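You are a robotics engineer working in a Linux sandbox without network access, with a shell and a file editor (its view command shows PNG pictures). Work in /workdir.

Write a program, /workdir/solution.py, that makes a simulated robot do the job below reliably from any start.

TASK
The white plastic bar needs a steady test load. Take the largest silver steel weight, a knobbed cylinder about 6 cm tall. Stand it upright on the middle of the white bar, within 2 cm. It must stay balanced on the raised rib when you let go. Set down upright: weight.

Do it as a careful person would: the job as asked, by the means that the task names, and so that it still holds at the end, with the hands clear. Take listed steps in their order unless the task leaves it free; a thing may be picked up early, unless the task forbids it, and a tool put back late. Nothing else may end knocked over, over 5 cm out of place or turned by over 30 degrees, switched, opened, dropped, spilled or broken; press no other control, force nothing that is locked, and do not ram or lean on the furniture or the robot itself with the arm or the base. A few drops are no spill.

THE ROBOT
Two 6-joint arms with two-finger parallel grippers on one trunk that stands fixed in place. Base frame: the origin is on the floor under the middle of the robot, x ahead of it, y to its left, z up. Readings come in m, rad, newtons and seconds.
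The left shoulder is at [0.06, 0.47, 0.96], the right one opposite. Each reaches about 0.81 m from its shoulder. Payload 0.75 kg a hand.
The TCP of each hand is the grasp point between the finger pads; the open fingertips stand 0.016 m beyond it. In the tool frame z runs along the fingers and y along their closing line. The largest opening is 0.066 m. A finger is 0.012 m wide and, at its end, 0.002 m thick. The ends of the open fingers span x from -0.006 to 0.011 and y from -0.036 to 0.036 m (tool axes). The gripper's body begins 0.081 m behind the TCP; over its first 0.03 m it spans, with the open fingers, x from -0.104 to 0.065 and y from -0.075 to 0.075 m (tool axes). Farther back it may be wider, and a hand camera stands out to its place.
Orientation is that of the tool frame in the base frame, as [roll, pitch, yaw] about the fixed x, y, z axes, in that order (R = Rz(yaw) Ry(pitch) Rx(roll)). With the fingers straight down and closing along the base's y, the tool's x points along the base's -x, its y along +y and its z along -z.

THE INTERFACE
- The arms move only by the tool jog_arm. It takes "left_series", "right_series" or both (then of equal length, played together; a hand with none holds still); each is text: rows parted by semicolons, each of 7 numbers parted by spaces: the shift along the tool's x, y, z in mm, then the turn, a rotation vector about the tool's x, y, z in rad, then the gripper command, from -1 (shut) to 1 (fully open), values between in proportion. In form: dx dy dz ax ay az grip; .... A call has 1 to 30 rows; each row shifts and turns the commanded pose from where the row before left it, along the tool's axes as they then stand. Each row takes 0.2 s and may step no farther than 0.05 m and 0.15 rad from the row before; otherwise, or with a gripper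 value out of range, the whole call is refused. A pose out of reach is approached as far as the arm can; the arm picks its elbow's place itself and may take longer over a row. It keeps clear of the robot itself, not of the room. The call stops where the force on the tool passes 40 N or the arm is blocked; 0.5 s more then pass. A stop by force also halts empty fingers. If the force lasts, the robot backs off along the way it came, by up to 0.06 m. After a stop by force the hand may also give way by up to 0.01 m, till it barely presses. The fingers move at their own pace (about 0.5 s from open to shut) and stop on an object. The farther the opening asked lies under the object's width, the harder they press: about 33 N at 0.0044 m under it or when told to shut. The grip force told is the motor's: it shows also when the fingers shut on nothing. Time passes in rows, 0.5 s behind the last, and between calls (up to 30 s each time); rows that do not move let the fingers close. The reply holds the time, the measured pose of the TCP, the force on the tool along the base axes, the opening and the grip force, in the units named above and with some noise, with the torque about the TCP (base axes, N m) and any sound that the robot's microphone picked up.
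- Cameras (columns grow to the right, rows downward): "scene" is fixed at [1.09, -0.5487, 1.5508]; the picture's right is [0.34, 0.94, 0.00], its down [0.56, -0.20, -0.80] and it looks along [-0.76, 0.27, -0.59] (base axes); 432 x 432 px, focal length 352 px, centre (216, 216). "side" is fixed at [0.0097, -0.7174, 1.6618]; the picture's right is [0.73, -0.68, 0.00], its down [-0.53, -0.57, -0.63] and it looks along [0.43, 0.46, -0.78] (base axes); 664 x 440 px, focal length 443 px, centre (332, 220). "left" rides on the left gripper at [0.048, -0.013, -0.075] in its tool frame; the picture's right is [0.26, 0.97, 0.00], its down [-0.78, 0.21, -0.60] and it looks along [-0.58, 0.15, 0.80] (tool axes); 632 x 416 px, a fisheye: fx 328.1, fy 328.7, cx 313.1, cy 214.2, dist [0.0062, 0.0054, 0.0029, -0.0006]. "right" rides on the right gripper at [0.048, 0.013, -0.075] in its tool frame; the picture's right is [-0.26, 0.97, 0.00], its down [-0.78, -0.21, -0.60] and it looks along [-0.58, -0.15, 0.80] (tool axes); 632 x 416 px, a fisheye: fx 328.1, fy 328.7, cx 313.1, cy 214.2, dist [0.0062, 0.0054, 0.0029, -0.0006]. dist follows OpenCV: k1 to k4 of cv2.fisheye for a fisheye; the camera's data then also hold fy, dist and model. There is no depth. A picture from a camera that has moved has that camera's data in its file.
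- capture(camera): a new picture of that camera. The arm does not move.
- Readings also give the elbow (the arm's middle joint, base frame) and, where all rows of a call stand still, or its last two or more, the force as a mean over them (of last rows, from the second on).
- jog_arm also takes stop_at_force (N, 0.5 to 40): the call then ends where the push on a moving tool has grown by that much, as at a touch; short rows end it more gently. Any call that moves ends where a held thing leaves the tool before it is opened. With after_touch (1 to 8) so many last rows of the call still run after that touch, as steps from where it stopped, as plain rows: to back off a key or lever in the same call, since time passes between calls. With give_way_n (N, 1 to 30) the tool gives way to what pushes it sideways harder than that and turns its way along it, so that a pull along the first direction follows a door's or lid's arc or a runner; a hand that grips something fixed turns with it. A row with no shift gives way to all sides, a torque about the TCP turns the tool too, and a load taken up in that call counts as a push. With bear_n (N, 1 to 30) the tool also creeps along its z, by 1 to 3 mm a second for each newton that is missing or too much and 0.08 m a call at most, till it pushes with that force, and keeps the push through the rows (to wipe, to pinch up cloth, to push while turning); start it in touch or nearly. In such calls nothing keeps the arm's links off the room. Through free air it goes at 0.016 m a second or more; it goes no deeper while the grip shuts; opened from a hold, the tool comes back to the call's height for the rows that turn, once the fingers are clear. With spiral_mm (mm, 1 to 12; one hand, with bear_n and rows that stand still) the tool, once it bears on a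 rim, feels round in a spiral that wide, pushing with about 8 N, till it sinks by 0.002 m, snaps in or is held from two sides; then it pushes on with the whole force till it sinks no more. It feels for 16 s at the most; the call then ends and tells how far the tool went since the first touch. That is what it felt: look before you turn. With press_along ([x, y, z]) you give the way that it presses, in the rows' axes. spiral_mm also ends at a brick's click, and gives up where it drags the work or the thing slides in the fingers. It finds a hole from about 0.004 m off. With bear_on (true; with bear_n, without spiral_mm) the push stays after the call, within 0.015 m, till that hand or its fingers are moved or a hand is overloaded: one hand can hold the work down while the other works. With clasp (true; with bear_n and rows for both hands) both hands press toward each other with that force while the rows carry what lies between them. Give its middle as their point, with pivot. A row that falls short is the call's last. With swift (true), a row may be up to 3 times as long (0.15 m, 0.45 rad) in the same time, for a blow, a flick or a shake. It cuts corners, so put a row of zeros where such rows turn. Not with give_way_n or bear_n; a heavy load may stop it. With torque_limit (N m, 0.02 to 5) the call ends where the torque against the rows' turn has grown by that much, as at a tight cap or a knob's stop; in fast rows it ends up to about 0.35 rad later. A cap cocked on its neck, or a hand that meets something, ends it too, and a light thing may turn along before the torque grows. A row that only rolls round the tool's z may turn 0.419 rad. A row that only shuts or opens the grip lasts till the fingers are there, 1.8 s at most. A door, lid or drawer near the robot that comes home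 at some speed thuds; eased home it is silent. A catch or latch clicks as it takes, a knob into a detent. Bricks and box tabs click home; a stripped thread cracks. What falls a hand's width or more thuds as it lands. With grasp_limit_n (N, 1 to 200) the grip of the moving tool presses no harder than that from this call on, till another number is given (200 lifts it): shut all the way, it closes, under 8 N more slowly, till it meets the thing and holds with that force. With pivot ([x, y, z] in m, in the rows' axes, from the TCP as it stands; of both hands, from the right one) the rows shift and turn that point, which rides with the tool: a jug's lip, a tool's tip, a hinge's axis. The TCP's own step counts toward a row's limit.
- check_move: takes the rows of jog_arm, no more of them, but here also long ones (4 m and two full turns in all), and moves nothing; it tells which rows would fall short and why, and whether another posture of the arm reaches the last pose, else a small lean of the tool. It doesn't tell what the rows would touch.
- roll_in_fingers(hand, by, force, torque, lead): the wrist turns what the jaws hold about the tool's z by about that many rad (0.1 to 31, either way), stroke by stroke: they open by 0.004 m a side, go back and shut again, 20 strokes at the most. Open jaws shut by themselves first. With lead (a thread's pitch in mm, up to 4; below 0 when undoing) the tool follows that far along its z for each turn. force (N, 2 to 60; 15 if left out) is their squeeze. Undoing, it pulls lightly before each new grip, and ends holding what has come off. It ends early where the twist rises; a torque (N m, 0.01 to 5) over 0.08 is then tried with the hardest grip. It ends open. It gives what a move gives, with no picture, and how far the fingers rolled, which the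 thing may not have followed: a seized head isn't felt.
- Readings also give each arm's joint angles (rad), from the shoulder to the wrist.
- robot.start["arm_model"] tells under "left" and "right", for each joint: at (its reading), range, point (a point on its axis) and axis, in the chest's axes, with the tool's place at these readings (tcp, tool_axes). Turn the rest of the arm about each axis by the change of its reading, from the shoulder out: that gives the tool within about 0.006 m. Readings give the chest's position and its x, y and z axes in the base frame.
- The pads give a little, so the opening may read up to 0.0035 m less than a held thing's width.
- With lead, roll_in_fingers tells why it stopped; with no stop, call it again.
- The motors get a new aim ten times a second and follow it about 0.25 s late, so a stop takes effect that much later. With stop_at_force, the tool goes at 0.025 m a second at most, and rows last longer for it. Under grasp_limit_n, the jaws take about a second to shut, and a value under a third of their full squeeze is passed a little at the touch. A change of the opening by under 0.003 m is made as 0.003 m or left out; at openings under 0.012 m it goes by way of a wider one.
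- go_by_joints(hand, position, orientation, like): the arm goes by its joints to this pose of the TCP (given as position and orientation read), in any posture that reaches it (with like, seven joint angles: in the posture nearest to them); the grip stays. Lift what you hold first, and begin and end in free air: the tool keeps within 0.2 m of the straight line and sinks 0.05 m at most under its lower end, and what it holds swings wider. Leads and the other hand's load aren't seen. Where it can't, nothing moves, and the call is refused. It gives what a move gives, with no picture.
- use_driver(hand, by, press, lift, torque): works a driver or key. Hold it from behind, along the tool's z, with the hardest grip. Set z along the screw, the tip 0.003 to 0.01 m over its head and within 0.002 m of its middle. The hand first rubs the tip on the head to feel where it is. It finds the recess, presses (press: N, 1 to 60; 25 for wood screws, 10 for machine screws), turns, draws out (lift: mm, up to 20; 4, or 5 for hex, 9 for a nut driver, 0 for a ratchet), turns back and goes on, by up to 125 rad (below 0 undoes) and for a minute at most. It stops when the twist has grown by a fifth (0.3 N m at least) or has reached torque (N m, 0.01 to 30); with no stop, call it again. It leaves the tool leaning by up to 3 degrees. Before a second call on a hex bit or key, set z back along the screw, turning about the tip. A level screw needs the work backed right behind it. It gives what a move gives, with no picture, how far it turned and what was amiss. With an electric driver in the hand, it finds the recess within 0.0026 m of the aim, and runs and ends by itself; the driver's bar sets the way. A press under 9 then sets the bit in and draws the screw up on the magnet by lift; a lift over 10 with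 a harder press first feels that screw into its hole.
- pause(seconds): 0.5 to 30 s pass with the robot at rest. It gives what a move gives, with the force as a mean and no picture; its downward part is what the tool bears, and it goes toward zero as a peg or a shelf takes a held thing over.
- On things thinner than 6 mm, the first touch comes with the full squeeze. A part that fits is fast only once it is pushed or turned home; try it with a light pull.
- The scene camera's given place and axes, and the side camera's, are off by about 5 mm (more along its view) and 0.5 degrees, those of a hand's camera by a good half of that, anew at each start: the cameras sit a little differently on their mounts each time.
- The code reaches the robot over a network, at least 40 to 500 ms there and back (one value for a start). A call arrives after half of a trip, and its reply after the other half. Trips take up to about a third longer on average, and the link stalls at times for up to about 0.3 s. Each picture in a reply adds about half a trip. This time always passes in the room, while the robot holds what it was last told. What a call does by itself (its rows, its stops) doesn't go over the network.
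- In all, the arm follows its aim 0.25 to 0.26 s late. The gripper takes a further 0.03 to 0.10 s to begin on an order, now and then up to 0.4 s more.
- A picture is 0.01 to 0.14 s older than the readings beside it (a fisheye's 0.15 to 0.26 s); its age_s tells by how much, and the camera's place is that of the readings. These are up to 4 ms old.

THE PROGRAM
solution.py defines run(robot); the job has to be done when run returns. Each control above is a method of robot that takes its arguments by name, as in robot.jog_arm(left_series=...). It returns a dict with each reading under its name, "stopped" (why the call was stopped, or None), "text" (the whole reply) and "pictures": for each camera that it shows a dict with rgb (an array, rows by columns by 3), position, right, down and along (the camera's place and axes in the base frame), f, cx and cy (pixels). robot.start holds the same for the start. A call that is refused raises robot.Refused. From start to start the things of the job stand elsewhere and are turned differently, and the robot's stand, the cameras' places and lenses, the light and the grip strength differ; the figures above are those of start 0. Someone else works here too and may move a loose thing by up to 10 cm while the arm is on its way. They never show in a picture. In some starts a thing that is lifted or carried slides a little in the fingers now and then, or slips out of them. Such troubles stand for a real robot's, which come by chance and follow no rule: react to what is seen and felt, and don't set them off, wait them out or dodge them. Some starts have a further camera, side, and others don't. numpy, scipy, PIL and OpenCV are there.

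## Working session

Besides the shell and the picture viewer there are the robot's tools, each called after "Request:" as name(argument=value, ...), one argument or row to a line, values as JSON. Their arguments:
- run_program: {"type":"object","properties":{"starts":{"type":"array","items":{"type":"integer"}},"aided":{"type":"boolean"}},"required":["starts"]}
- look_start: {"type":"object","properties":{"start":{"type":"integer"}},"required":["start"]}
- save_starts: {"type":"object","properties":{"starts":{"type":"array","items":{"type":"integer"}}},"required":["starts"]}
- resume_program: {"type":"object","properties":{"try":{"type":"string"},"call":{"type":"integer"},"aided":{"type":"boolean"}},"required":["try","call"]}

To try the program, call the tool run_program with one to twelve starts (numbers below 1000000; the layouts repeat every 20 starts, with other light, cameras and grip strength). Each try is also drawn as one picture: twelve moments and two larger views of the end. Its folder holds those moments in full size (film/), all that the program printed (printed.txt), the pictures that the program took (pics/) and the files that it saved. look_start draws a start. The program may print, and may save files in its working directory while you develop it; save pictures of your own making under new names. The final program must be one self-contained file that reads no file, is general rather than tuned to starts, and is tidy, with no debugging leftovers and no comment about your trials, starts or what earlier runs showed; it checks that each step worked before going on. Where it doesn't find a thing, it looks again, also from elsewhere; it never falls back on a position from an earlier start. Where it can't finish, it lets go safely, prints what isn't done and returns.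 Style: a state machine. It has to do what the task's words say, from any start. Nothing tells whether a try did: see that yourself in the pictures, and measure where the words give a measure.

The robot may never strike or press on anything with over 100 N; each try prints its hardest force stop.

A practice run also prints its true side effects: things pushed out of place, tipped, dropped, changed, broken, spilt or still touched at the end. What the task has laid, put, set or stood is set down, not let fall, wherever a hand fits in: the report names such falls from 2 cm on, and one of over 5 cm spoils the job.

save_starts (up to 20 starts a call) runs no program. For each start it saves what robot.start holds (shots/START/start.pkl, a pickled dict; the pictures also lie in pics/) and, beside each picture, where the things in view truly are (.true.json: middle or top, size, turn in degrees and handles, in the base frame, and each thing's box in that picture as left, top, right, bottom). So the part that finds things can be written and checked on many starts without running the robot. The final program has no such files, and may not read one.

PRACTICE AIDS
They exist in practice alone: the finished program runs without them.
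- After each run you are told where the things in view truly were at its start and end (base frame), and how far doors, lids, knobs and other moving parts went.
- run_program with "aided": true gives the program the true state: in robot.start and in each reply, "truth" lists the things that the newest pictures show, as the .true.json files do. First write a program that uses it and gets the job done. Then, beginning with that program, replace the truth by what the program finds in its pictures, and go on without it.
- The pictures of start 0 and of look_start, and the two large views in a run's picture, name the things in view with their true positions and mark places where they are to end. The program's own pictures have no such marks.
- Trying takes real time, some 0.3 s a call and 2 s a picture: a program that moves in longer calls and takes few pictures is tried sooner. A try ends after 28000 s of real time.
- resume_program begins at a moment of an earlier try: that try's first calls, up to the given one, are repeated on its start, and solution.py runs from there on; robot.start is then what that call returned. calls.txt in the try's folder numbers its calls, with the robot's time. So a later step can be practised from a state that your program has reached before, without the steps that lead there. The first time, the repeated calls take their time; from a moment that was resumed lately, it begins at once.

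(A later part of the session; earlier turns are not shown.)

Request:
run_program(
  starts=[331,401,402,407,412,415,418,420],
)

```text
start 331: the program ran to its end; ended at 166 s after 95 calls; force stops 0; side effects: none; picture: runs/025_start331/film.png
truly, at the start (base frame, m): 500 g test weight middle [0.53, -0.07, 0.831], turned -90.0 degrees; white bar middle [0.55, 0.13, 0.818], turned -90.0 degrees; meter switch middle [0.663, -0.217, 0.857], turned to 60.0 degrees (shut 0.0, open 60.0); log button middle [0.637, -0.285, 0.852], slid to -0.0 (shut 0.0, open 0.004); plus jog button middle [0.642, 0.323, 0.856], slid to -0.0 (shut 0.0, open 0.004); tare button middle [0.675, -0.263, 0.852], slid to -0.0 (shut 0.0, open 0.004); minus jog button middle [0.642, 0.363, 0.856], slid to -0.0 (shut 0.0, open 0.004); stop knob middle [0.693, 0.299, 0.879], slid to 0.0 (shut 0.0, open 0.008); clear button middle [0.675, -0.307, 0.852], slid to -0.0 (shut 0.0, open 0.004); unit dial middle [0.663, -0.353, 0.857], turned to -40.0 degrees (shut -40.0, open 40.0); sweep button middle [0.642, 0.407, 0.856], slid to -0.0 (shut 0.0, open 0.004)
truly, at the end (base frame, m): 500 g test weight middle [0.55, 0.131, 0.868], turned -70.0 degrees; white bar middle [0.55, 0.13, 0.818], turned -90.0 degrees; home button middle [0.642, 0.447, 0.856], slid to -0.0 (shut 0.0, open 0.004); sweep button middle [0.642, 0.407, 0.856], slid to -0.0 (shut 0.0, open 0.004); minus jog button middle [0.642, 0.363, 0.856], slid to -0.0 (shut 0.0, open 0.004); 50 g test weight middle [0.64, -0.491, 0.822], turned -90.0 degrees; 100 g test weight middle [0.64, -0.525, 0.826], turned -90.0 degrees; plus jog button middle [0.642, 0.323, 0.856], slid to -0.0 (shut 0.0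, open 0.004); 20 g test weight middle [0.64, -0.463, 0.819], turned -90.0 degrees; 200 g test weight middle [0.64, -0.565, 0.831], turned -90.0 degrees; unit dial middle [0.663, -0.353, 0.857], turned to -40.0 degrees (shut -40.0, open 40.0); weight block middle [0.64, -0.519, 0.808], turned -90.0 degrees; log button middle [0.637, -0.285, 0.852], slid to -0.0 (shut 0.0, open 0.004); stop knob middle [0.693, 0.299, 0.879], slid to 0.0 (shut 0.0, open 0.008); clear button middle [0.675, -0.307, 0.852], slid to -0.0 (shut 0.0, open 0.004); angle dial middle [0.731, 0.357, 0.861], turned to 120.0 degrees (shut -120.0, open 120.0)
truly, parts that move: meter switch turns from 0 (shut) to 60 (open) degrees: 60 at the start, 60 to 60 on the way, 60 at the end; log button slides from 0 (shut) to 4 (open) mm: -0 at the start, -0 to -0 on the way, -0 at the end; plus jog button slides from 0 (shut) to 4 (open) mm: -0 at the start, -0 to -0 on the way, -0 at the end; tare button slides from 0 (shut) to 4 (open) mm: -0 at the start, -0 to -0 on the way, -0 at the end; minus jog button slides from 0 (shut) to 4 (open) mm: -0 at the start, -0 to -0 on the way, -0 at the end; stop knob slides from 0 (shut) to 8 (open) mm: 0 at the start, 0 to 0 on the way, 0 at the end; clear button slides from 0 (shut) to 4 (open) mm: -0 at the start, -0 to -0 on the way, -0 at the end; unit dial turns from -40 (shut) to 40 (open) degrees: -40 at the start, -40 to -40 on the way, -40 at the end
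The weight stands on the middle of the rib.
survey plan(r50/-12 relay) approach grasp carry set_aside plan(l50/-12) approach grasp carry align lower release check

start 401: the program ran to its end; ended at 178 s after 97 calls; force stops 0; side effects: none; picture: runs/025_start401/film.png
truly, at the start (base frame, m): 500 g test weight middle [0.43, -0.12, 0.831], turned -90.0 degrees; white bar middle [0.45, 0.08, 0.818], turned -90.0 degrees; meter switch middle [0.563, -0.267, 0.857], turned to 60.0 degrees (shut 0.0, open 60.0); log button middle [0.537, -0.335, 0.852], slid to -0.0 (shut 0.0, open 0.004); tare button middle [0.575, -0.313, 0.852], slid to -0.0 (shut 0.0, open 0.004); clear button middle [0.575, -0.357, 0.852], slid to -0.0 (shut 0.0, open 0.004); rubber tip middle [0.695, -0.175, 0.937], turned -90.0 degrees; plus jog button middle [0.542, 0.273, 0.856], slid to -0.0 (shut 0.0, open 0.004); touch probe middle [0.695, -0.175, 0.872], turned -90.0 degrees; stop knob middle [0.593, 0.249, 0.879], slid to 0.0 (shut 0.0, open 0.008); turntable middle [0.704, 0.0, 0.909], turned to 90.0 degrees (shut 0.0, open 90.0); minus jog button middle [0.542, 0.313, 0.856], slid to -0.0 (shut 0.0, open 0.004); force plate middle [0.722, 0.0, 0.937], slid to -0.0 (shut 0.0, open 0.0); probe stand middle [0.695, -0.175, 0.827], turned -90.0 degrees; sweep button middle [0.542, 0.357, 0.856], slid to -0.0 (shut 0.0, open 0.004)
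truly, at the end (base frame, m): 500 g test weight middle [0.449, 0.081, 0.868], turned -68.0 degrees; white bar middle [0.45, 0.08, 0.818], turned -90.0 degrees; go button middle [0.542, 0.437, 0.856], slid to -0.0 (shut 0.0, open 0.004); home button middle [0.542, 0.397, 0.856], slid to -0.0 (shut 0.0, open 0.004); sweep button middle [0.542, 0.357, 0.856], slid to -0.0 (shut 0.0, open 0.004); unit dial middle [0.563, -0.403, 0.857], turned to -40.0 degrees (shut -40.0, open 40.0); drive switch middle [0.589, 0.433, 0.861], turned to 60.0 degrees (shut 0.0, open 60.0); log button middle [0.537, -0.335, 0.852], slid to -0.0 (shut 0.0, open 0.004); minus jog button middle [0.542, 0.313, 0.856], slid to -0.0 (shut 0.0, open 0.004); 20 g test weight middle [0.54, -0.513, 0.819], turned -90.0 degrees; speed dial middle [0.589, 0.373, 0.861], turned to 40.0 degrees (shut -40.0, open 40.0); 50 g test weight middle [0.54, -0.541, 0.822], turned -90.0 degrees; 100 g test weight middle [0.54, -0.575, 0.826], turned -90.0 degrees; clear button middle [0.575, -0.357, 0.852], slid to -0.0 (shut 0.0, open 0.004); thin bar middle [0.55, 0.585, 0.818], turned -87.0 degrees; plus jog button middle [0.542, 0.273, 0.856], slid to -0.0 (shut 0.0, open 0.004)
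truly, parts that move: meter switch turns from 0 (shut) to 60 (open) degrees: 60 at the start, 60 to 60 on the way, 60 at the end; log button slides from 0 (shut) to 4 (open) mm: -0 at the start, -0 to -0 on the way, -0 at the end; tare button slides from 0 (shut) to 4 (open) mm: -0 at the start, -0 to -0 on the way, -0 at the end; clear button slides from 0 (shut) to 4 (open) mm: -0 at the start, -0 to -0 on the way, -0 at the end; plus jog button slides from 0 (shut) to 4 (open) mm: -0 at the start, -0 to -0 on the way, -0 at the end; stop knob slides from 0 (shut) to 8 (open) mm: 0 at the start, 0 to 0 on the way, 0 at the end; turntable turns from 0 (shut) to 90 (open) degrees: 90 at the start, 90 to 90 on the way, 90 at the end; minus jog button slides from 0 (shut) to 4 (open) mm: -0 at the start, -0 to -0 on the way, -0 at the end
The weight stands on the middle of the rib.
survey plan(r30/0 relay) approach grasp carry set_aside plan(l50/-12) approach grasp carry align lower release check

start 402: the program ran to its end; ended at 335 s after 170 calls; force stops 0; side effects: none; picture: runs/025_start402/film.png
truly, at the start (base frame, m): 500 g test weight middle [0.43, -0.12, 0.831], turned -90.0 degrees; white bar middle [0.45, 0.08, 0.818], turned -90.0 degrees; plus jog button middle [0.542, 0.273, 0.856], slid to -0.0 (shut 0.0, open 0.004); stop knob middle [0.593, 0.249, 0.879], slid to 0.0 (shut 0.0, open 0.008); minus jog button middle [0.542, 0.313, 0.856], slid to -0.0 (shut 0.0, open 0.004); meter switch middle [0.563, -0.267, 0.857], turned to 60.0 degrees (shut 0.0, open 60.0); log button middle [0.537, -0.335, 0.852], slid to -0.0 (shut 0.0, open 0.004); sweep button middle [0.542, 0.357, 0.856], slid to -0.0 (shut 0.0, open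 0.004); tare button middle [0.575, -0.313, 0.852], slid to -0.0 (shut 0.0, open 0.004); clear button middle [0.575, -0.357, 0.852], slid to -0.0 (shut 0.0, open 0.004); angle dial middle [0.631, 0.307, 0.861], turned to 120.0 degrees (shut -120.0, open 120.0); home button middle [0.542, 0.397, 0.856], slid to -0.0 (shut 0.0, open 0.004); speed dial middle [0.589, 0.373, 0.861], turned to 40.0 degrees (shut -40.0, open 40.0); turntable middle [0.704, 0.0, 0.909], turned to 90.0 degrees (shut 0.0, open 90.0); unit dial middle [0.563, -0.403, 0.857], turned to -40.0 degrees (shut -40.0, open 40.0); rubber tip middle [0.695, -0.175, 0.937], turned -90.0 degrees
truly, at the end (base frame, m): 500 g test weight middle [0.45, 0.083, 0.868], turned -73.0 degrees; white bar middle [0.45, 0.08, 0.818], turned -90.0 degrees; go button middle [0.542, 0.437, 0.856], slid to -0.0 (shut 0.0, open 0.004); home button middle [0.542, 0.397, 0.856], slid to -0.0 (shut 0.0, open 0.004); sweep button middle [0.542, 0.357, 0.856], slid to -0.0 (shut 0.0, open 0.004); unit dial middle [0.563, -0.403, 0.857], turned to -40.0 degrees (shut -40.0, open 40.0); drive switch middle [0.589, 0.433, 0.861], turned to 60.0 degrees (shut 0.0, open 60.0); log button middle [0.537, -0.335, 0.852], slid to -0.0 (shut 0.0, open 0.004); minus jog button middle [0.542, 0.313, 0.856], slid to -0.0 (shut 0.0, open 0.004); 20 g test weight middle [0.54, -0.513, 0.819], turned -90.0 degrees; speed dial middle [0.589, 0.373, 0.861], turned to 40.0 degrees (shut -40.0, open 40.0); 50 g test weight middle [0.54, -0.541, 0.822], turned -90.0 degrees; 100 g test weight middle [0.54, -0.575, 0.826], turned -90.0 degrees; thin bar middle [0.55, 0.585, 0.818], turned -87.0 degrees; weight block middle [0.54, -0.569,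 0.808], turned -90.0 degrees; 200 g test weight middle [0.54, -0.615, 0.831], turned -90.0 degrees
truly, parts that move: plus jog button slides from 0 (shut) to 4 (open) mm: -0 at the start, -0 to -0 on the way, -0 at the end; stop knob slides from 0 (shut) to 8 (open) mm: 0 at the start, 0 to 0 on the way, 0 at the end; minus jog button slides from 0 (shut) to 4 (open) mm: -0 at the start, -0 to -0 on the way, -0 at the end; meter switch turns from 0 (shut) to 60 (open) degrees: 60 at the start, 60 to 60 on the way, 60 at the end; log button slides from 0 (shut) to 4 (open) mm: -0 at the start, -0 to -0 on the way, -0 at the end; sweep button slides from 0 (shut) to 4 (open) mm: -0 at the start, -0 to -0 on the way, -0 at the end; tare button slides from 0 (shut) to 4 (open) mm: -0 at the start, -0 to -0 on the way, -0 at the end; clear button slides from 0 (shut) to 4 (open) mm: -0 at the start, -0 to -0 on the way, -0 at the end
Hindered while trying to carry the weight: stopped in row 9 (left hand): the held thing left the tool; the commanded pose is now the measured one
Hindered while trying to carry the weight: stopped in row 9 (left hand): the held thing left the tool; the commanded pose is now the measured one
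Hindered while trying to carry the weight: stopped in row 9 (left hand): the held thing left the tool; the commanded pose is now the measured one
The weight stands on the middle of the rib.
survey plan(r35/0 relay) approach grasp carry set_aside plan(l50/20) approach grasp carry recover survey plan(l45/-12) approach grasp carry recover survey plan(l45/-12) approach grasp carry recover survey plan(l40/0) approach grasp carry align lower release check

start 407: the program ran to its end; ended at 354 s after 179 calls; force stops 0; side effects: none; picture: runs/025_start407/film.png
truly, at the start (base frame, m): 500 g test weight middle [0.48, -0.07, 0.831], turned -90.0 degrees; white bar middle [0.5, 0.13, 0.818], turned -90.0 degrees; meter switch middle [0.613, -0.217, 0.857], turned to 60.0 degrees (shut 0.0, open 60.0); log button middle [0.587, -0.285, 0.852], slid to -0.0 (shut 0.0, open 0.004); plus jog button middle [0.592, 0.323, 0.856], slid to -0.0 (shut 0.0, open 0.004); tare button middle [0.625, -0.263, 0.852], slid to -0.0 (shut 0.0, open 0.004); minus jog button middle [0.592, 0.363, 0.856], slid to -0.0 (shut 0.0, open 0.004); stop knob middle [0.643, 0.299, 0.879], slid to 0.0 (shut 0.0, open 0.008); clear button middle [0.625, -0.307, 0.852], slid to -0.0 (shut 0.0, open 0.004); unit dial middle [0.613, -0.353, 0.857], turned to -40.0 degrees (shut -40.0, open 40.0); rubber tip middle [0.745, -0.125, 0.937], turned -90.0 degrees; home button middle [0.592, 0.447, 0.856], slid to -0.0 (shut 0.0, open 0.004); angle dial middle [0.681, 0.357, 0.861], turned to 120.0 degrees (shut -120.0, open 120.0); touch probe middle [0.745, -0.125, 0.872], turned -90.0 degrees
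truly, at the end (base frame, m): 500 g test weight middle [0.504, 0.136, 0.868], turned -37.0 degrees; white bar middle [0.504, 0.134, 0.818], turned -87.0 degrees; minus jog button middle [0.592, 0.363, 0.856], slid to -0.0 (shut 0.0, open 0.004); 50 g test weight middle [0.59, -0.491, 0.822], turned -90.0 degrees; 100 g test weight middle [0.59, -0.525, 0.826], turned -90.0 degrees; plus jog button middle [0.592, 0.323, 0.856], slid to -0.0 (shut 0.0, open 0.004); 20 g test weight middle [0.59, -0.463, 0.819], turned -90.0 degrees; 200 g test weight middle [0.59, -0.565, 0.831], turned -90.0 degrees; unit dial middle [0.613, -0.353, 0.857], turned to -40.0 degrees (shut -40.0, open 40.0); weight block middle [0.59, -0.519, 0.808], turned -90.0 degrees; log button middle [0.587, -0.285, 0.852], slid to -0.0 (shut 0.0, open 0.004); stop knob middle [0.643, 0.299, 0.879], slid to 0.0 (shut 0.0, open 0.008); clear button middle [0.625, -0.307, 0.852], slid to -0.0 (shut 0.0, open 0.004); angle dial middle [0.681, 0.357, 0.861], turned to 120.0 degrees (shut -120.0, open 120.0); tare button middle [0.625, -0.263, 0.852], slid to -0.0 (shut 0.0, open 0.004); meter switch middle [0.613, -0.217, 0.857], turned to 60.0 degrees (shut 0.0, open 60.0)
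truly, parts that move: meter switch turns from 0 (shut) to 60 (open) degrees: 60 at the start, 60 to 60 on the way, 60 at the end; log button slides from 0 (shut) to 4 (open) mm: -0 at the start, -0 to -0 on the way, -0 at the end; plus jog button slides from 0 (shut) to 4 (open) mm: -0 at the start, -0 to -0 on the way, -0 at the end; tare button slides from 0 (shut) to 4 (open) mm: -0 at the start, -0 to -0 on the way, -0 at the end; minus jog button slides from 0 (shut) to 4 (open) mm: -0 at the start, -0 to -0 on the way, -0 at the end; stop knob slides from 0 (shut) to 8 (open) mm: 0 at the start, 0 to 0 on the way, 0 at the end; clear button slides from 0 (shut) to 4 (open) mm: -0 at the start, -0 to -0 on the way, -0 at the end; unit dial turns from -40 (shut) to 40 (open) degrees: -40 at the start, -40 to -40 on the way, -40 at the end
Hindered while trying to carry the weight: stopped in row 5 (left hand): the held thing left the tool; the commanded pose is now the measured one
Hindered while trying to carry the weight: stopped in row 9 (left hand): the held thing left the tool; the commanded pose is now the measured one
The weight stands on the middle of the rib.
survey plan(r45/-12 relay) approach grasp carry recover put_back set_aside plan(r45/-12 relay) approach grasp carry set_aside plan(l40/0) approach grasp carry recover survey plan(l50/-20) approach grasp carry recover survey plan(l40/0) approach grasp carry align lower release check

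start 412: the program ran to its end; ended at 159 s after 95 calls; force stops 0; side effects: none; picture: runs/025_start412/film.png
truly, at the start (base frame, m): 500 g test weight middle [0.48, -0.12, 0.831], turned -90.0 degrees; white bar middle [0.5, 0.08, 0.818], turned -90.0 degrees; plus jog button middle [0.592, 0.273, 0.856], slid to -0.0 (shut 0.0, open 0.004); minus jog button middle [0.592, 0.313, 0.856], slid to -0.0 (shut 0.0, open 0.004); stop knob middle [0.643, 0.249, 0.879], slid to 0.0 (shut 0.0, open 0.008); meter switch middle [0.613, -0.267, 0.857], turned to 60.0 degrees (shut 0.0, open 60.0); log button middle [0.587, -0.335, 0.852], slid to -0.0 (shut 0.0, open 0.004); tare button middle [0.625, -0.313, 0.852], slid to -0.0 (shut 0.0, open 0.004); clear button middle [0.625, -0.357, 0.852], slid to -0.0 (shut 0.0, open 0.004); speed dial middle [0.639, 0.373, 0.861], turned to 40.0 degrees (shut -40.0, open 40.0); angle dial middle [0.681, 0.307, 0.861], turned to 120.0 degrees (shut -120.0, open 120.0); unit dial middle [0.613, -0.403, 0.857], turned to -40.0 degrees (shut -40.0, open 40.0); rubber tip middle [0.745, -0.175, 0.937], turned -90.0 degrees
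truly, at the end (base frame, m): 500 g test weight middle [0.5, 0.081, 0.868], turned -67.0 degrees; white bar middle [0.5, 0.08, 0.818], turned -90.0 degrees; unit dial middle [0.613, -0.403, 0.857], turned to -40.0 degrees (shut -40.0, open 40.0); log button middle [0.587, -0.335, 0.852], slid to -0.0 (shut 0.0, open 0.004); 20 g test weight middle [0.59, -0.513, 0.819], turned -90.0 degrees; 50 g test weight middle [0.59, -0.541, 0.822], turned -90.0 degrees; 100 g test weight middle [0.59, -0.575, 0.826], turned -90.0 degrees; clear button middle [0.625, -0.357, 0.852], slid to -0.0 (shut 0.0, open 0.004); 200 g test weight middle [0.59, -0.615, 0.831], turned -90.0 degrees; weight block middle [0.59, -0.569, 0.808], turned -90.0 degrees; tare button middle [0.625, -0.313, 0.852], slid to -0.0 (shut 0.0, open 0.004); meter switch middle [0.613, -0.267, 0.857], turned to 60.0 degrees (shut 0.0, open 60.0); stop knob middle [0.643, 0.249, 0.879], slid to 0.0 (shut 0.0, open 0.008)
truly, parts that move: plus jog button slides from 0 (shut) to 4 (open) mm: -0 at the start, -0 to -0 on the way, -0 at the end; minus jog button slides from 0 (shut) to 4 (open) mm: -0 at the start, -0 to -0 on the way, -0 at the end; stop knob slides from 0 (shut) to 8 (open) mm: 0 at the start, 0 to 0 on the way, 0 at the end; meter switch turns from 0 (shut) to 60 (open) degrees: 60 at the start, 60 to 60 on the way, 60 at the end; log button slides from 0 (shut) to 4 (open) mm: -0 at the start, -0 to -0 on the way, -0 at the end; tare button slides from 0 (shut) to 4 (open) mm: -0 at the start, -0 to -0 on the way, -0 at the end; clear button slides from 0 (shut) to 4 (open) mm: -0 at the start, -0 to -0 on the way, -0 at the end; speed dial turns from -40 (shut) to 40 (open) degrees: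 40 at the start, 40 to 40 on the way, 40 at the end
The weight stands on the middle of the rib.
survey plan(r45/-12 relay) approach grasp carry set_aside plan(l50/-12) approach grasp carry align lower release check

start 415: the program ran to its end; ended at 685 s after 358 calls; force stops 1, the hardest at 40 N; side effects: none; picture: runs/025_start415/film.png
truly, at the start (base frame, m): 500 g test weight middle [0.43, -0.07, 0.831], turned -90.0 degrees; white bar middle [0.45, 0.13, 0.818], turned -90.0 degrees; meter switch middle [0.563, -0.217, 0.857], turned to 60.0 degrees (shut 0.0, open 60.0); plus jog button middle [0.542, 0.323, 0.856], slid to -0.0 (shut 0.0, open 0.004); log button middle [0.537, -0.285, 0.852], slid to -0.0 (shut 0.0, open 0.004); stop knob middle [0.593, 0.299, 0.879], slid to 0.0 (shut 0.0, open 0.008); tare button middle [0.575, -0.263, 0.852], slid to -0.0 (shut 0.0, open 0.004); minus jog button middle [0.542, 0.363, 0.856], slid to -0.0 (shut 0.0, open 0.004); clear button middle [0.575, -0.307, 0.852], slid to -0.0 (shut 0.0, open 0.004); sweep button middle [0.542, 0.407, 0.856], slid to -0.0 (shut 0.0, open 0.004); rubber tip middle [0.695, -0.125, 0.937], turned -90.0 degrees; unit dial middle [0.563, -0.353, 0.857], turned to -40.0 degrees (shut -40.0, open 40.0); turntable middle [0.704, 0.05, 0.909], turned to 90.0 degrees (shut 0.0, open 90.0); angle dial middle [0.631, 0.357, 0.861], turned to 120.0 degrees (shut -120.0, open 120.0); touch probe middle [0.695, -0.125, 0.872], turned -90.0 degrees; force plate middle [0.722, 0.05, 0.937], slid to -0.0 (shut 0.0, open 0.0)
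truly, at the end (base frame, m): 500 g test weight middle [0.449, 0.132, 0.868], turned -152.0 degrees; white bar middle [0.45, 0.13, 0.818], turned -90.0 degrees; 50 g test weight middle [0.54, -0.491, 0.822], turned -90.0 degrees; 100 g test weight middle [0.54, -0.525, 0.826], turned -90.0 degrees; 20 g test weight middle [0.54, -0.463, 0.819], turned -90.0 degrees; unit dial middle [0.563, -0.353, 0.857], turned to -40.0 degrees (shut -40.0, open 40.0); 200 g test weight middle [0.54, -0.565, 0.831], turned -90.0 degrees; weight block middle [0.54, -0.519, 0.808], turned -90.0 degrees; log button middle [0.537, -0.285, 0.852], slid to -0.0 (shut 0.0, open 0.004); stop knob middle [0.593, 0.299, 0.879], slid to 0.0 (shut 0.0, open 0.008); clear button middle [0.575, -0.307, 0.852], slid to -0.0 (shut 0.0, open 0.004); tare button middle [0.575, -0.263, 0.852], slid to -0.0 (shut 0.0, open 0.004); meter switch middle [0.563, -0.217, 0.857], turned to 60.0 degrees (shut 0.0, open 60.0); test log card middle [0.645, -0.55, 0.8], turned -86.0 degrees
truly, parts that move: meter switch turns from 0 (shut) to 60 (open) degrees: 60 at the start, 60 to 60 on the way, 60 at the end; plus jog button slides from 0 (shut) to 4 (open) mm: -0 at the start, -0 to -0 on the way, -0 at the end; log button slides from 0 (shut) to 4 (open) mm: -0 at the start, -0 to -0 on the way, -0 at the end; stop knob slides from 0 (shut) to 8 (open) mm: 0 at the start, 0 to 0 on the way, 0 at the end; tare button slides from 0 (shut) to 4 (open) mm: -0 at the start, -0 to -0 on the way, -0 at the end; minus jog button slides from 0 (shut) to 4 (open) mm: -0 at the start, -0 to -0 on the way, -0 at the end; clear button slides from 0 (shut) to 4 (open) mm: -0 at the start, -0 to -0 on the way, -0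 at the end; sweep button slides from 0 (shut) to 4 (open) mm: -0 at the start, -0 to -0 on the way, -0 at the end
Hindered while trying to carry the weight: stopped in row 6 (left hand): the held thing left the tool; the commanded pose is now the measured one
Hindered while trying to turn the fallen weight: stopped in row 14 (right hand): the force on the tool passed its limit at 40 N (the readings are from after the stop); the commanded pose is now the measured one
Hindered while trying to get the hand clear: stopped in row 5 (right hand): the held thing left the tool; the commanded pose is now the measured one
Hindered while trying to turn the fallen weight: stopped in row 29 (right hand): the held thing left the tool; the commanded pose is now the measured one
The weight stands on the middle of the rib.
survey plan(r35/0 relay) approach recover survey plan(r45/-12 relay) approach grasp carry recover put_back set_aside plan(l50/-12) approach grasp carry recover survey plan(r lean-40) approach grasp turn_up recover recover survey plan(r lean-40) approach grasp turn_up set_aside plan(r lean40) approach grasp turn_up recover survey plan(r40/-12 relay) approach grasp carry recover put_back set_aside plan(r40/-12 relay) approach grasp carry set_aside plan(l50/-12) approach grasp carry align lower release check

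start 418: the program ran to its end; ended at 100 s after 57 calls; force stops 0; side effects: none; picture: runs/025_start418/film.png
truly, at the start (base frame, m): 500 g test weight middle [0.43, -0.02, 0.831], turned -90.0 degrees; white bar middle [0.45, 0.18, 0.818], turned -90.0 degrees; plus jog button middle [0.542, 0.373, 0.856], slid to -0.0 (shut 0.0, open 0.004); stop knob middle [0.593, 0.349, 0.879], slid to 0.0 (shut 0.0, open 0.008); minus jog button middle [0.542, 0.413, 0.856], slid to -0.0 (shut 0.0, open 0.004); angle dial middle [0.631, 0.407, 0.861], turned to 120.0 degrees (shut -120.0, open 120.0); speed dial middle [0.589, 0.473, 0.861], turned to 40.0 degrees (shut -40.0, open 40.0); drive switch middle [0.589, 0.533, 0.861], turned to 60.0 degrees (shut 0.0, open 60.0); meter switch middle [0.563, -0.167, 0.857], turned to 60.0 degrees (shut 0.0, open 60.0); turntable middle [0.704, 0.1, 0.909], turned to 90.0 degrees (shut 0.0, open 90.0); force plate middle [0.722, 0.1, 0.937], slid to -0.0 (shut 0.0, open 0.0); log button middle [0.537, -0.235, 0.852], slid to -0.0 (shut 0.0, open 0.004); tare button middle [0.575, -0.213, 0.852], slid to -0.0 (shut 0.0, open 0.004); clear button middle [0.575, -0.257, 0.852], slid to -0.0 (shut 0.0, open 0.004); rubber tip middle [0.695, -0.075, 0.937], turned -90.0 degrees
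truly, at the end (base frame, m): 500 g test weight middle [0.45, 0.182, 0.868], turned -73.0 degrees; white bar middle [0.45, 0.18, 0.818], turned -90.0 degrees; 100 g test weight middle [0.54, -0.475, 0.826], turned -90.0 degrees; 200 g test weight middle [0.54, -0.515, 0.831], turned -90.0 degrees; 50 g test weight middle [0.54, -0.441, 0.822], turned -90.0 degrees; plus jog button middle [0.542, 0.373, 0.856], slid to -0.0 (shut 0.0, open 0.004); 20 g test weight middle [0.54, -0.413, 0.819], turned -90.0 degrees; weight block middle [0.54, -0.469, 0.808], turned -90.0 degrees; stop knob middle [0.593, 0.349, 0.879], slid to 0.0 (shut 0.0, open 0.008); angle dial middle [0.631, 0.407, 0.861], turned to 120.0 degrees (shut -120.0, open 120.0); log button middle [0.537, -0.235, 0.852], slid to -0.0 (shut 0.0, open 0.004); clear button middle [0.575, -0.257, 0.852], slid to -0.0 (shut 0.0, open 0.004); test log card middle [0.645, -0.5, 0.8], turned -86.0 degrees; tare button middle [0.575, -0.213, 0.852], slid to -0.0 (shut 0.0, open 0.004); self-inking stamp middle [0.65, -0.645, 0.832], turned -90.0 degrees; meter switch middle [0.563, -0.167, 0.857], turned to 60.0 degrees (shut 0.0, open 60.0)
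truly, parts that move: plus jog button slides from 0 (shut) to 4 (open) mm: -0 at the start, -0 to -0 on the way, -0 at the end; stop knob slides from 0 (shut) to 8 (open) mm: 0 at the start, 0 to 0 on the way, 0 at the end; minus jog button slides from 0 (shut) to 4 (open) mm: -0 at the start, -0 to -0 on the way, -0 at the end; angle dial turns from -120 (shut) to 120 (open) degrees: 120 at the start, 120 to 120 on the way, 120 at the end; speed dial turns from -40 (shut) to 40 (open) degrees: 40 at the start, 40 to 40 on the way, 40 at the end; drive switch turns from 0 (shut) to 60 (open) degrees: 60 at the start, 60 to 60 on the way, 60 at the end; meter switch turns from 0 (shut) to 60 (open) degrees: 60 at the start, 60 to 60 on the way, 60 at the end; turntable turns from 0 (shut) to 90 (open) degrees: 90 at the start, 90 to 90 on the way, 90 at the end
The weight stands on the middle of the rib.
survey plan(l50/-12) approach grasp carry align lower release check

start 420: the program ran to its end; ended at 283 s after 137 calls; force stops 0; side effects: none; picture: runs/025_start420/film.png
truly, at the start (base frame, m): 500 g test weight middle [0.53, -0.12, 0.831], turned -90.0 degrees; white bar middle [0.55, 0.08, 0.818], turned -90.0 degrees; plus jog button middle [0.642, 0.273, 0.856], slid to -0.0 (shut 0.0, open 0.004); minus jog button middle [0.642, 0.313, 0.856], slid to -0.0 (shut 0.0, open 0.004); stop knob middle [0.693, 0.249, 0.879], slid to 0.0 (shut 0.0, open 0.008); sweep button middle [0.642, 0.357, 0.856], slid to -0.0 (shut 0.0, open 0.004); meter switch middle [0.663, -0.267, 0.857], turned to 60.0 degrees (shut 0.0, open 60.0); log button middle [0.637, -0.335, 0.852], slid to -0.0 (shut 0.0, open 0.004)
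truly, at the end (base frame, m): 500 g test weight middle [0.551, 0.084, 0.868], turned -59.0 degrees; white bar middle [0.55, 0.08, 0.818], turned -90.0 degrees; sweep button middle [0.642, 0.357, 0.856], slid to -0.0 (shut 0.0, open 0.004); unit dial middle [0.663, -0.403, 0.857], turned to -40.0 degrees (shut -40.0, open 40.0); log button middle [0.637, -0.335, 0.852], slid to -0.0 (shut 0.0, open 0.004); minus jog button middle [0.642, 0.313, 0.856], slid to -0.0 (shut 0.0, open 0.004); 20 g test weight middle [0.64, -0.513, 0.819], turned -90.0 degrees; 50 g test weight middle [0.64, -0.541, 0.822], turned -90.0 degrees; 100 g test weight middle [0.64, -0.575, 0.826], turned -90.0 degrees; 200 g test weight middle [0.64, -0.615, 0.831], turned -90.0 degrees; weight block middle [0.64, -0.569, 0.808], turned -90.0 degrees; clear button middle [0.675, -0.357, 0.852], slid to -0.0 (shut 0.0, open 0.004); plus jog button middle [0.642, 0.273, 0.856], slid to -0.0 (shut 0.0, open 0.004); tare button middle [0.675, -0.313, 0.852], slid to -0.0 (shut 0.0, open 0.004); meter switch middle [0.663, -0.267, 0.857], turned to 60.0 degrees (shut 0.0, open 60.0); stop knob middle [0.693, 0.249, 0.879], slid to 0.0 (shut 0.0, open 0.008)
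truly, parts that move: plus jog button slides from 0 (shut) to 4 (open) mm: -0 at the start, -0 to -0 on the way, -0 at the end; minus jog button slides from 0 (shut) to 4 (open) mm: -0 at the start, -0 to -0 on the way, -0 at the end; stop knob slides from 0 (shut) to 8 (open) mm: 0 at the start, 0 to 0 on the way, 0 at the end; sweep button slides from 0 (shut) to 4 (open) mm: -0 at the start, -0 to -0 on the way, -0 at the end; meter switch turns from 0 (shut) to 60 (open) degrees: 60 at the start, 60 to 60 on the way, 60 at the end; log button slides from 0 (shut) to 4 (open) mm: -0 at the start, -0 to -0 on the way, -0 at the end; tare button slides from 0 (shut) to 4 (open) mm: -0 at the start, -0 to -0 on the way, -0 at the end; clear button slides from 0 (shut) to 4 (open) mm: -0 at the start, -0 to -0 on the way, -0 at the end
The weight stands on the middle of the rib.
survey plan(r50/-12 relay) approach grasp carry set_aside plan(l50/-12) approach grasp carry recover put_back set_aside plan(l50/-12) approach grasp carry align lower release check
```

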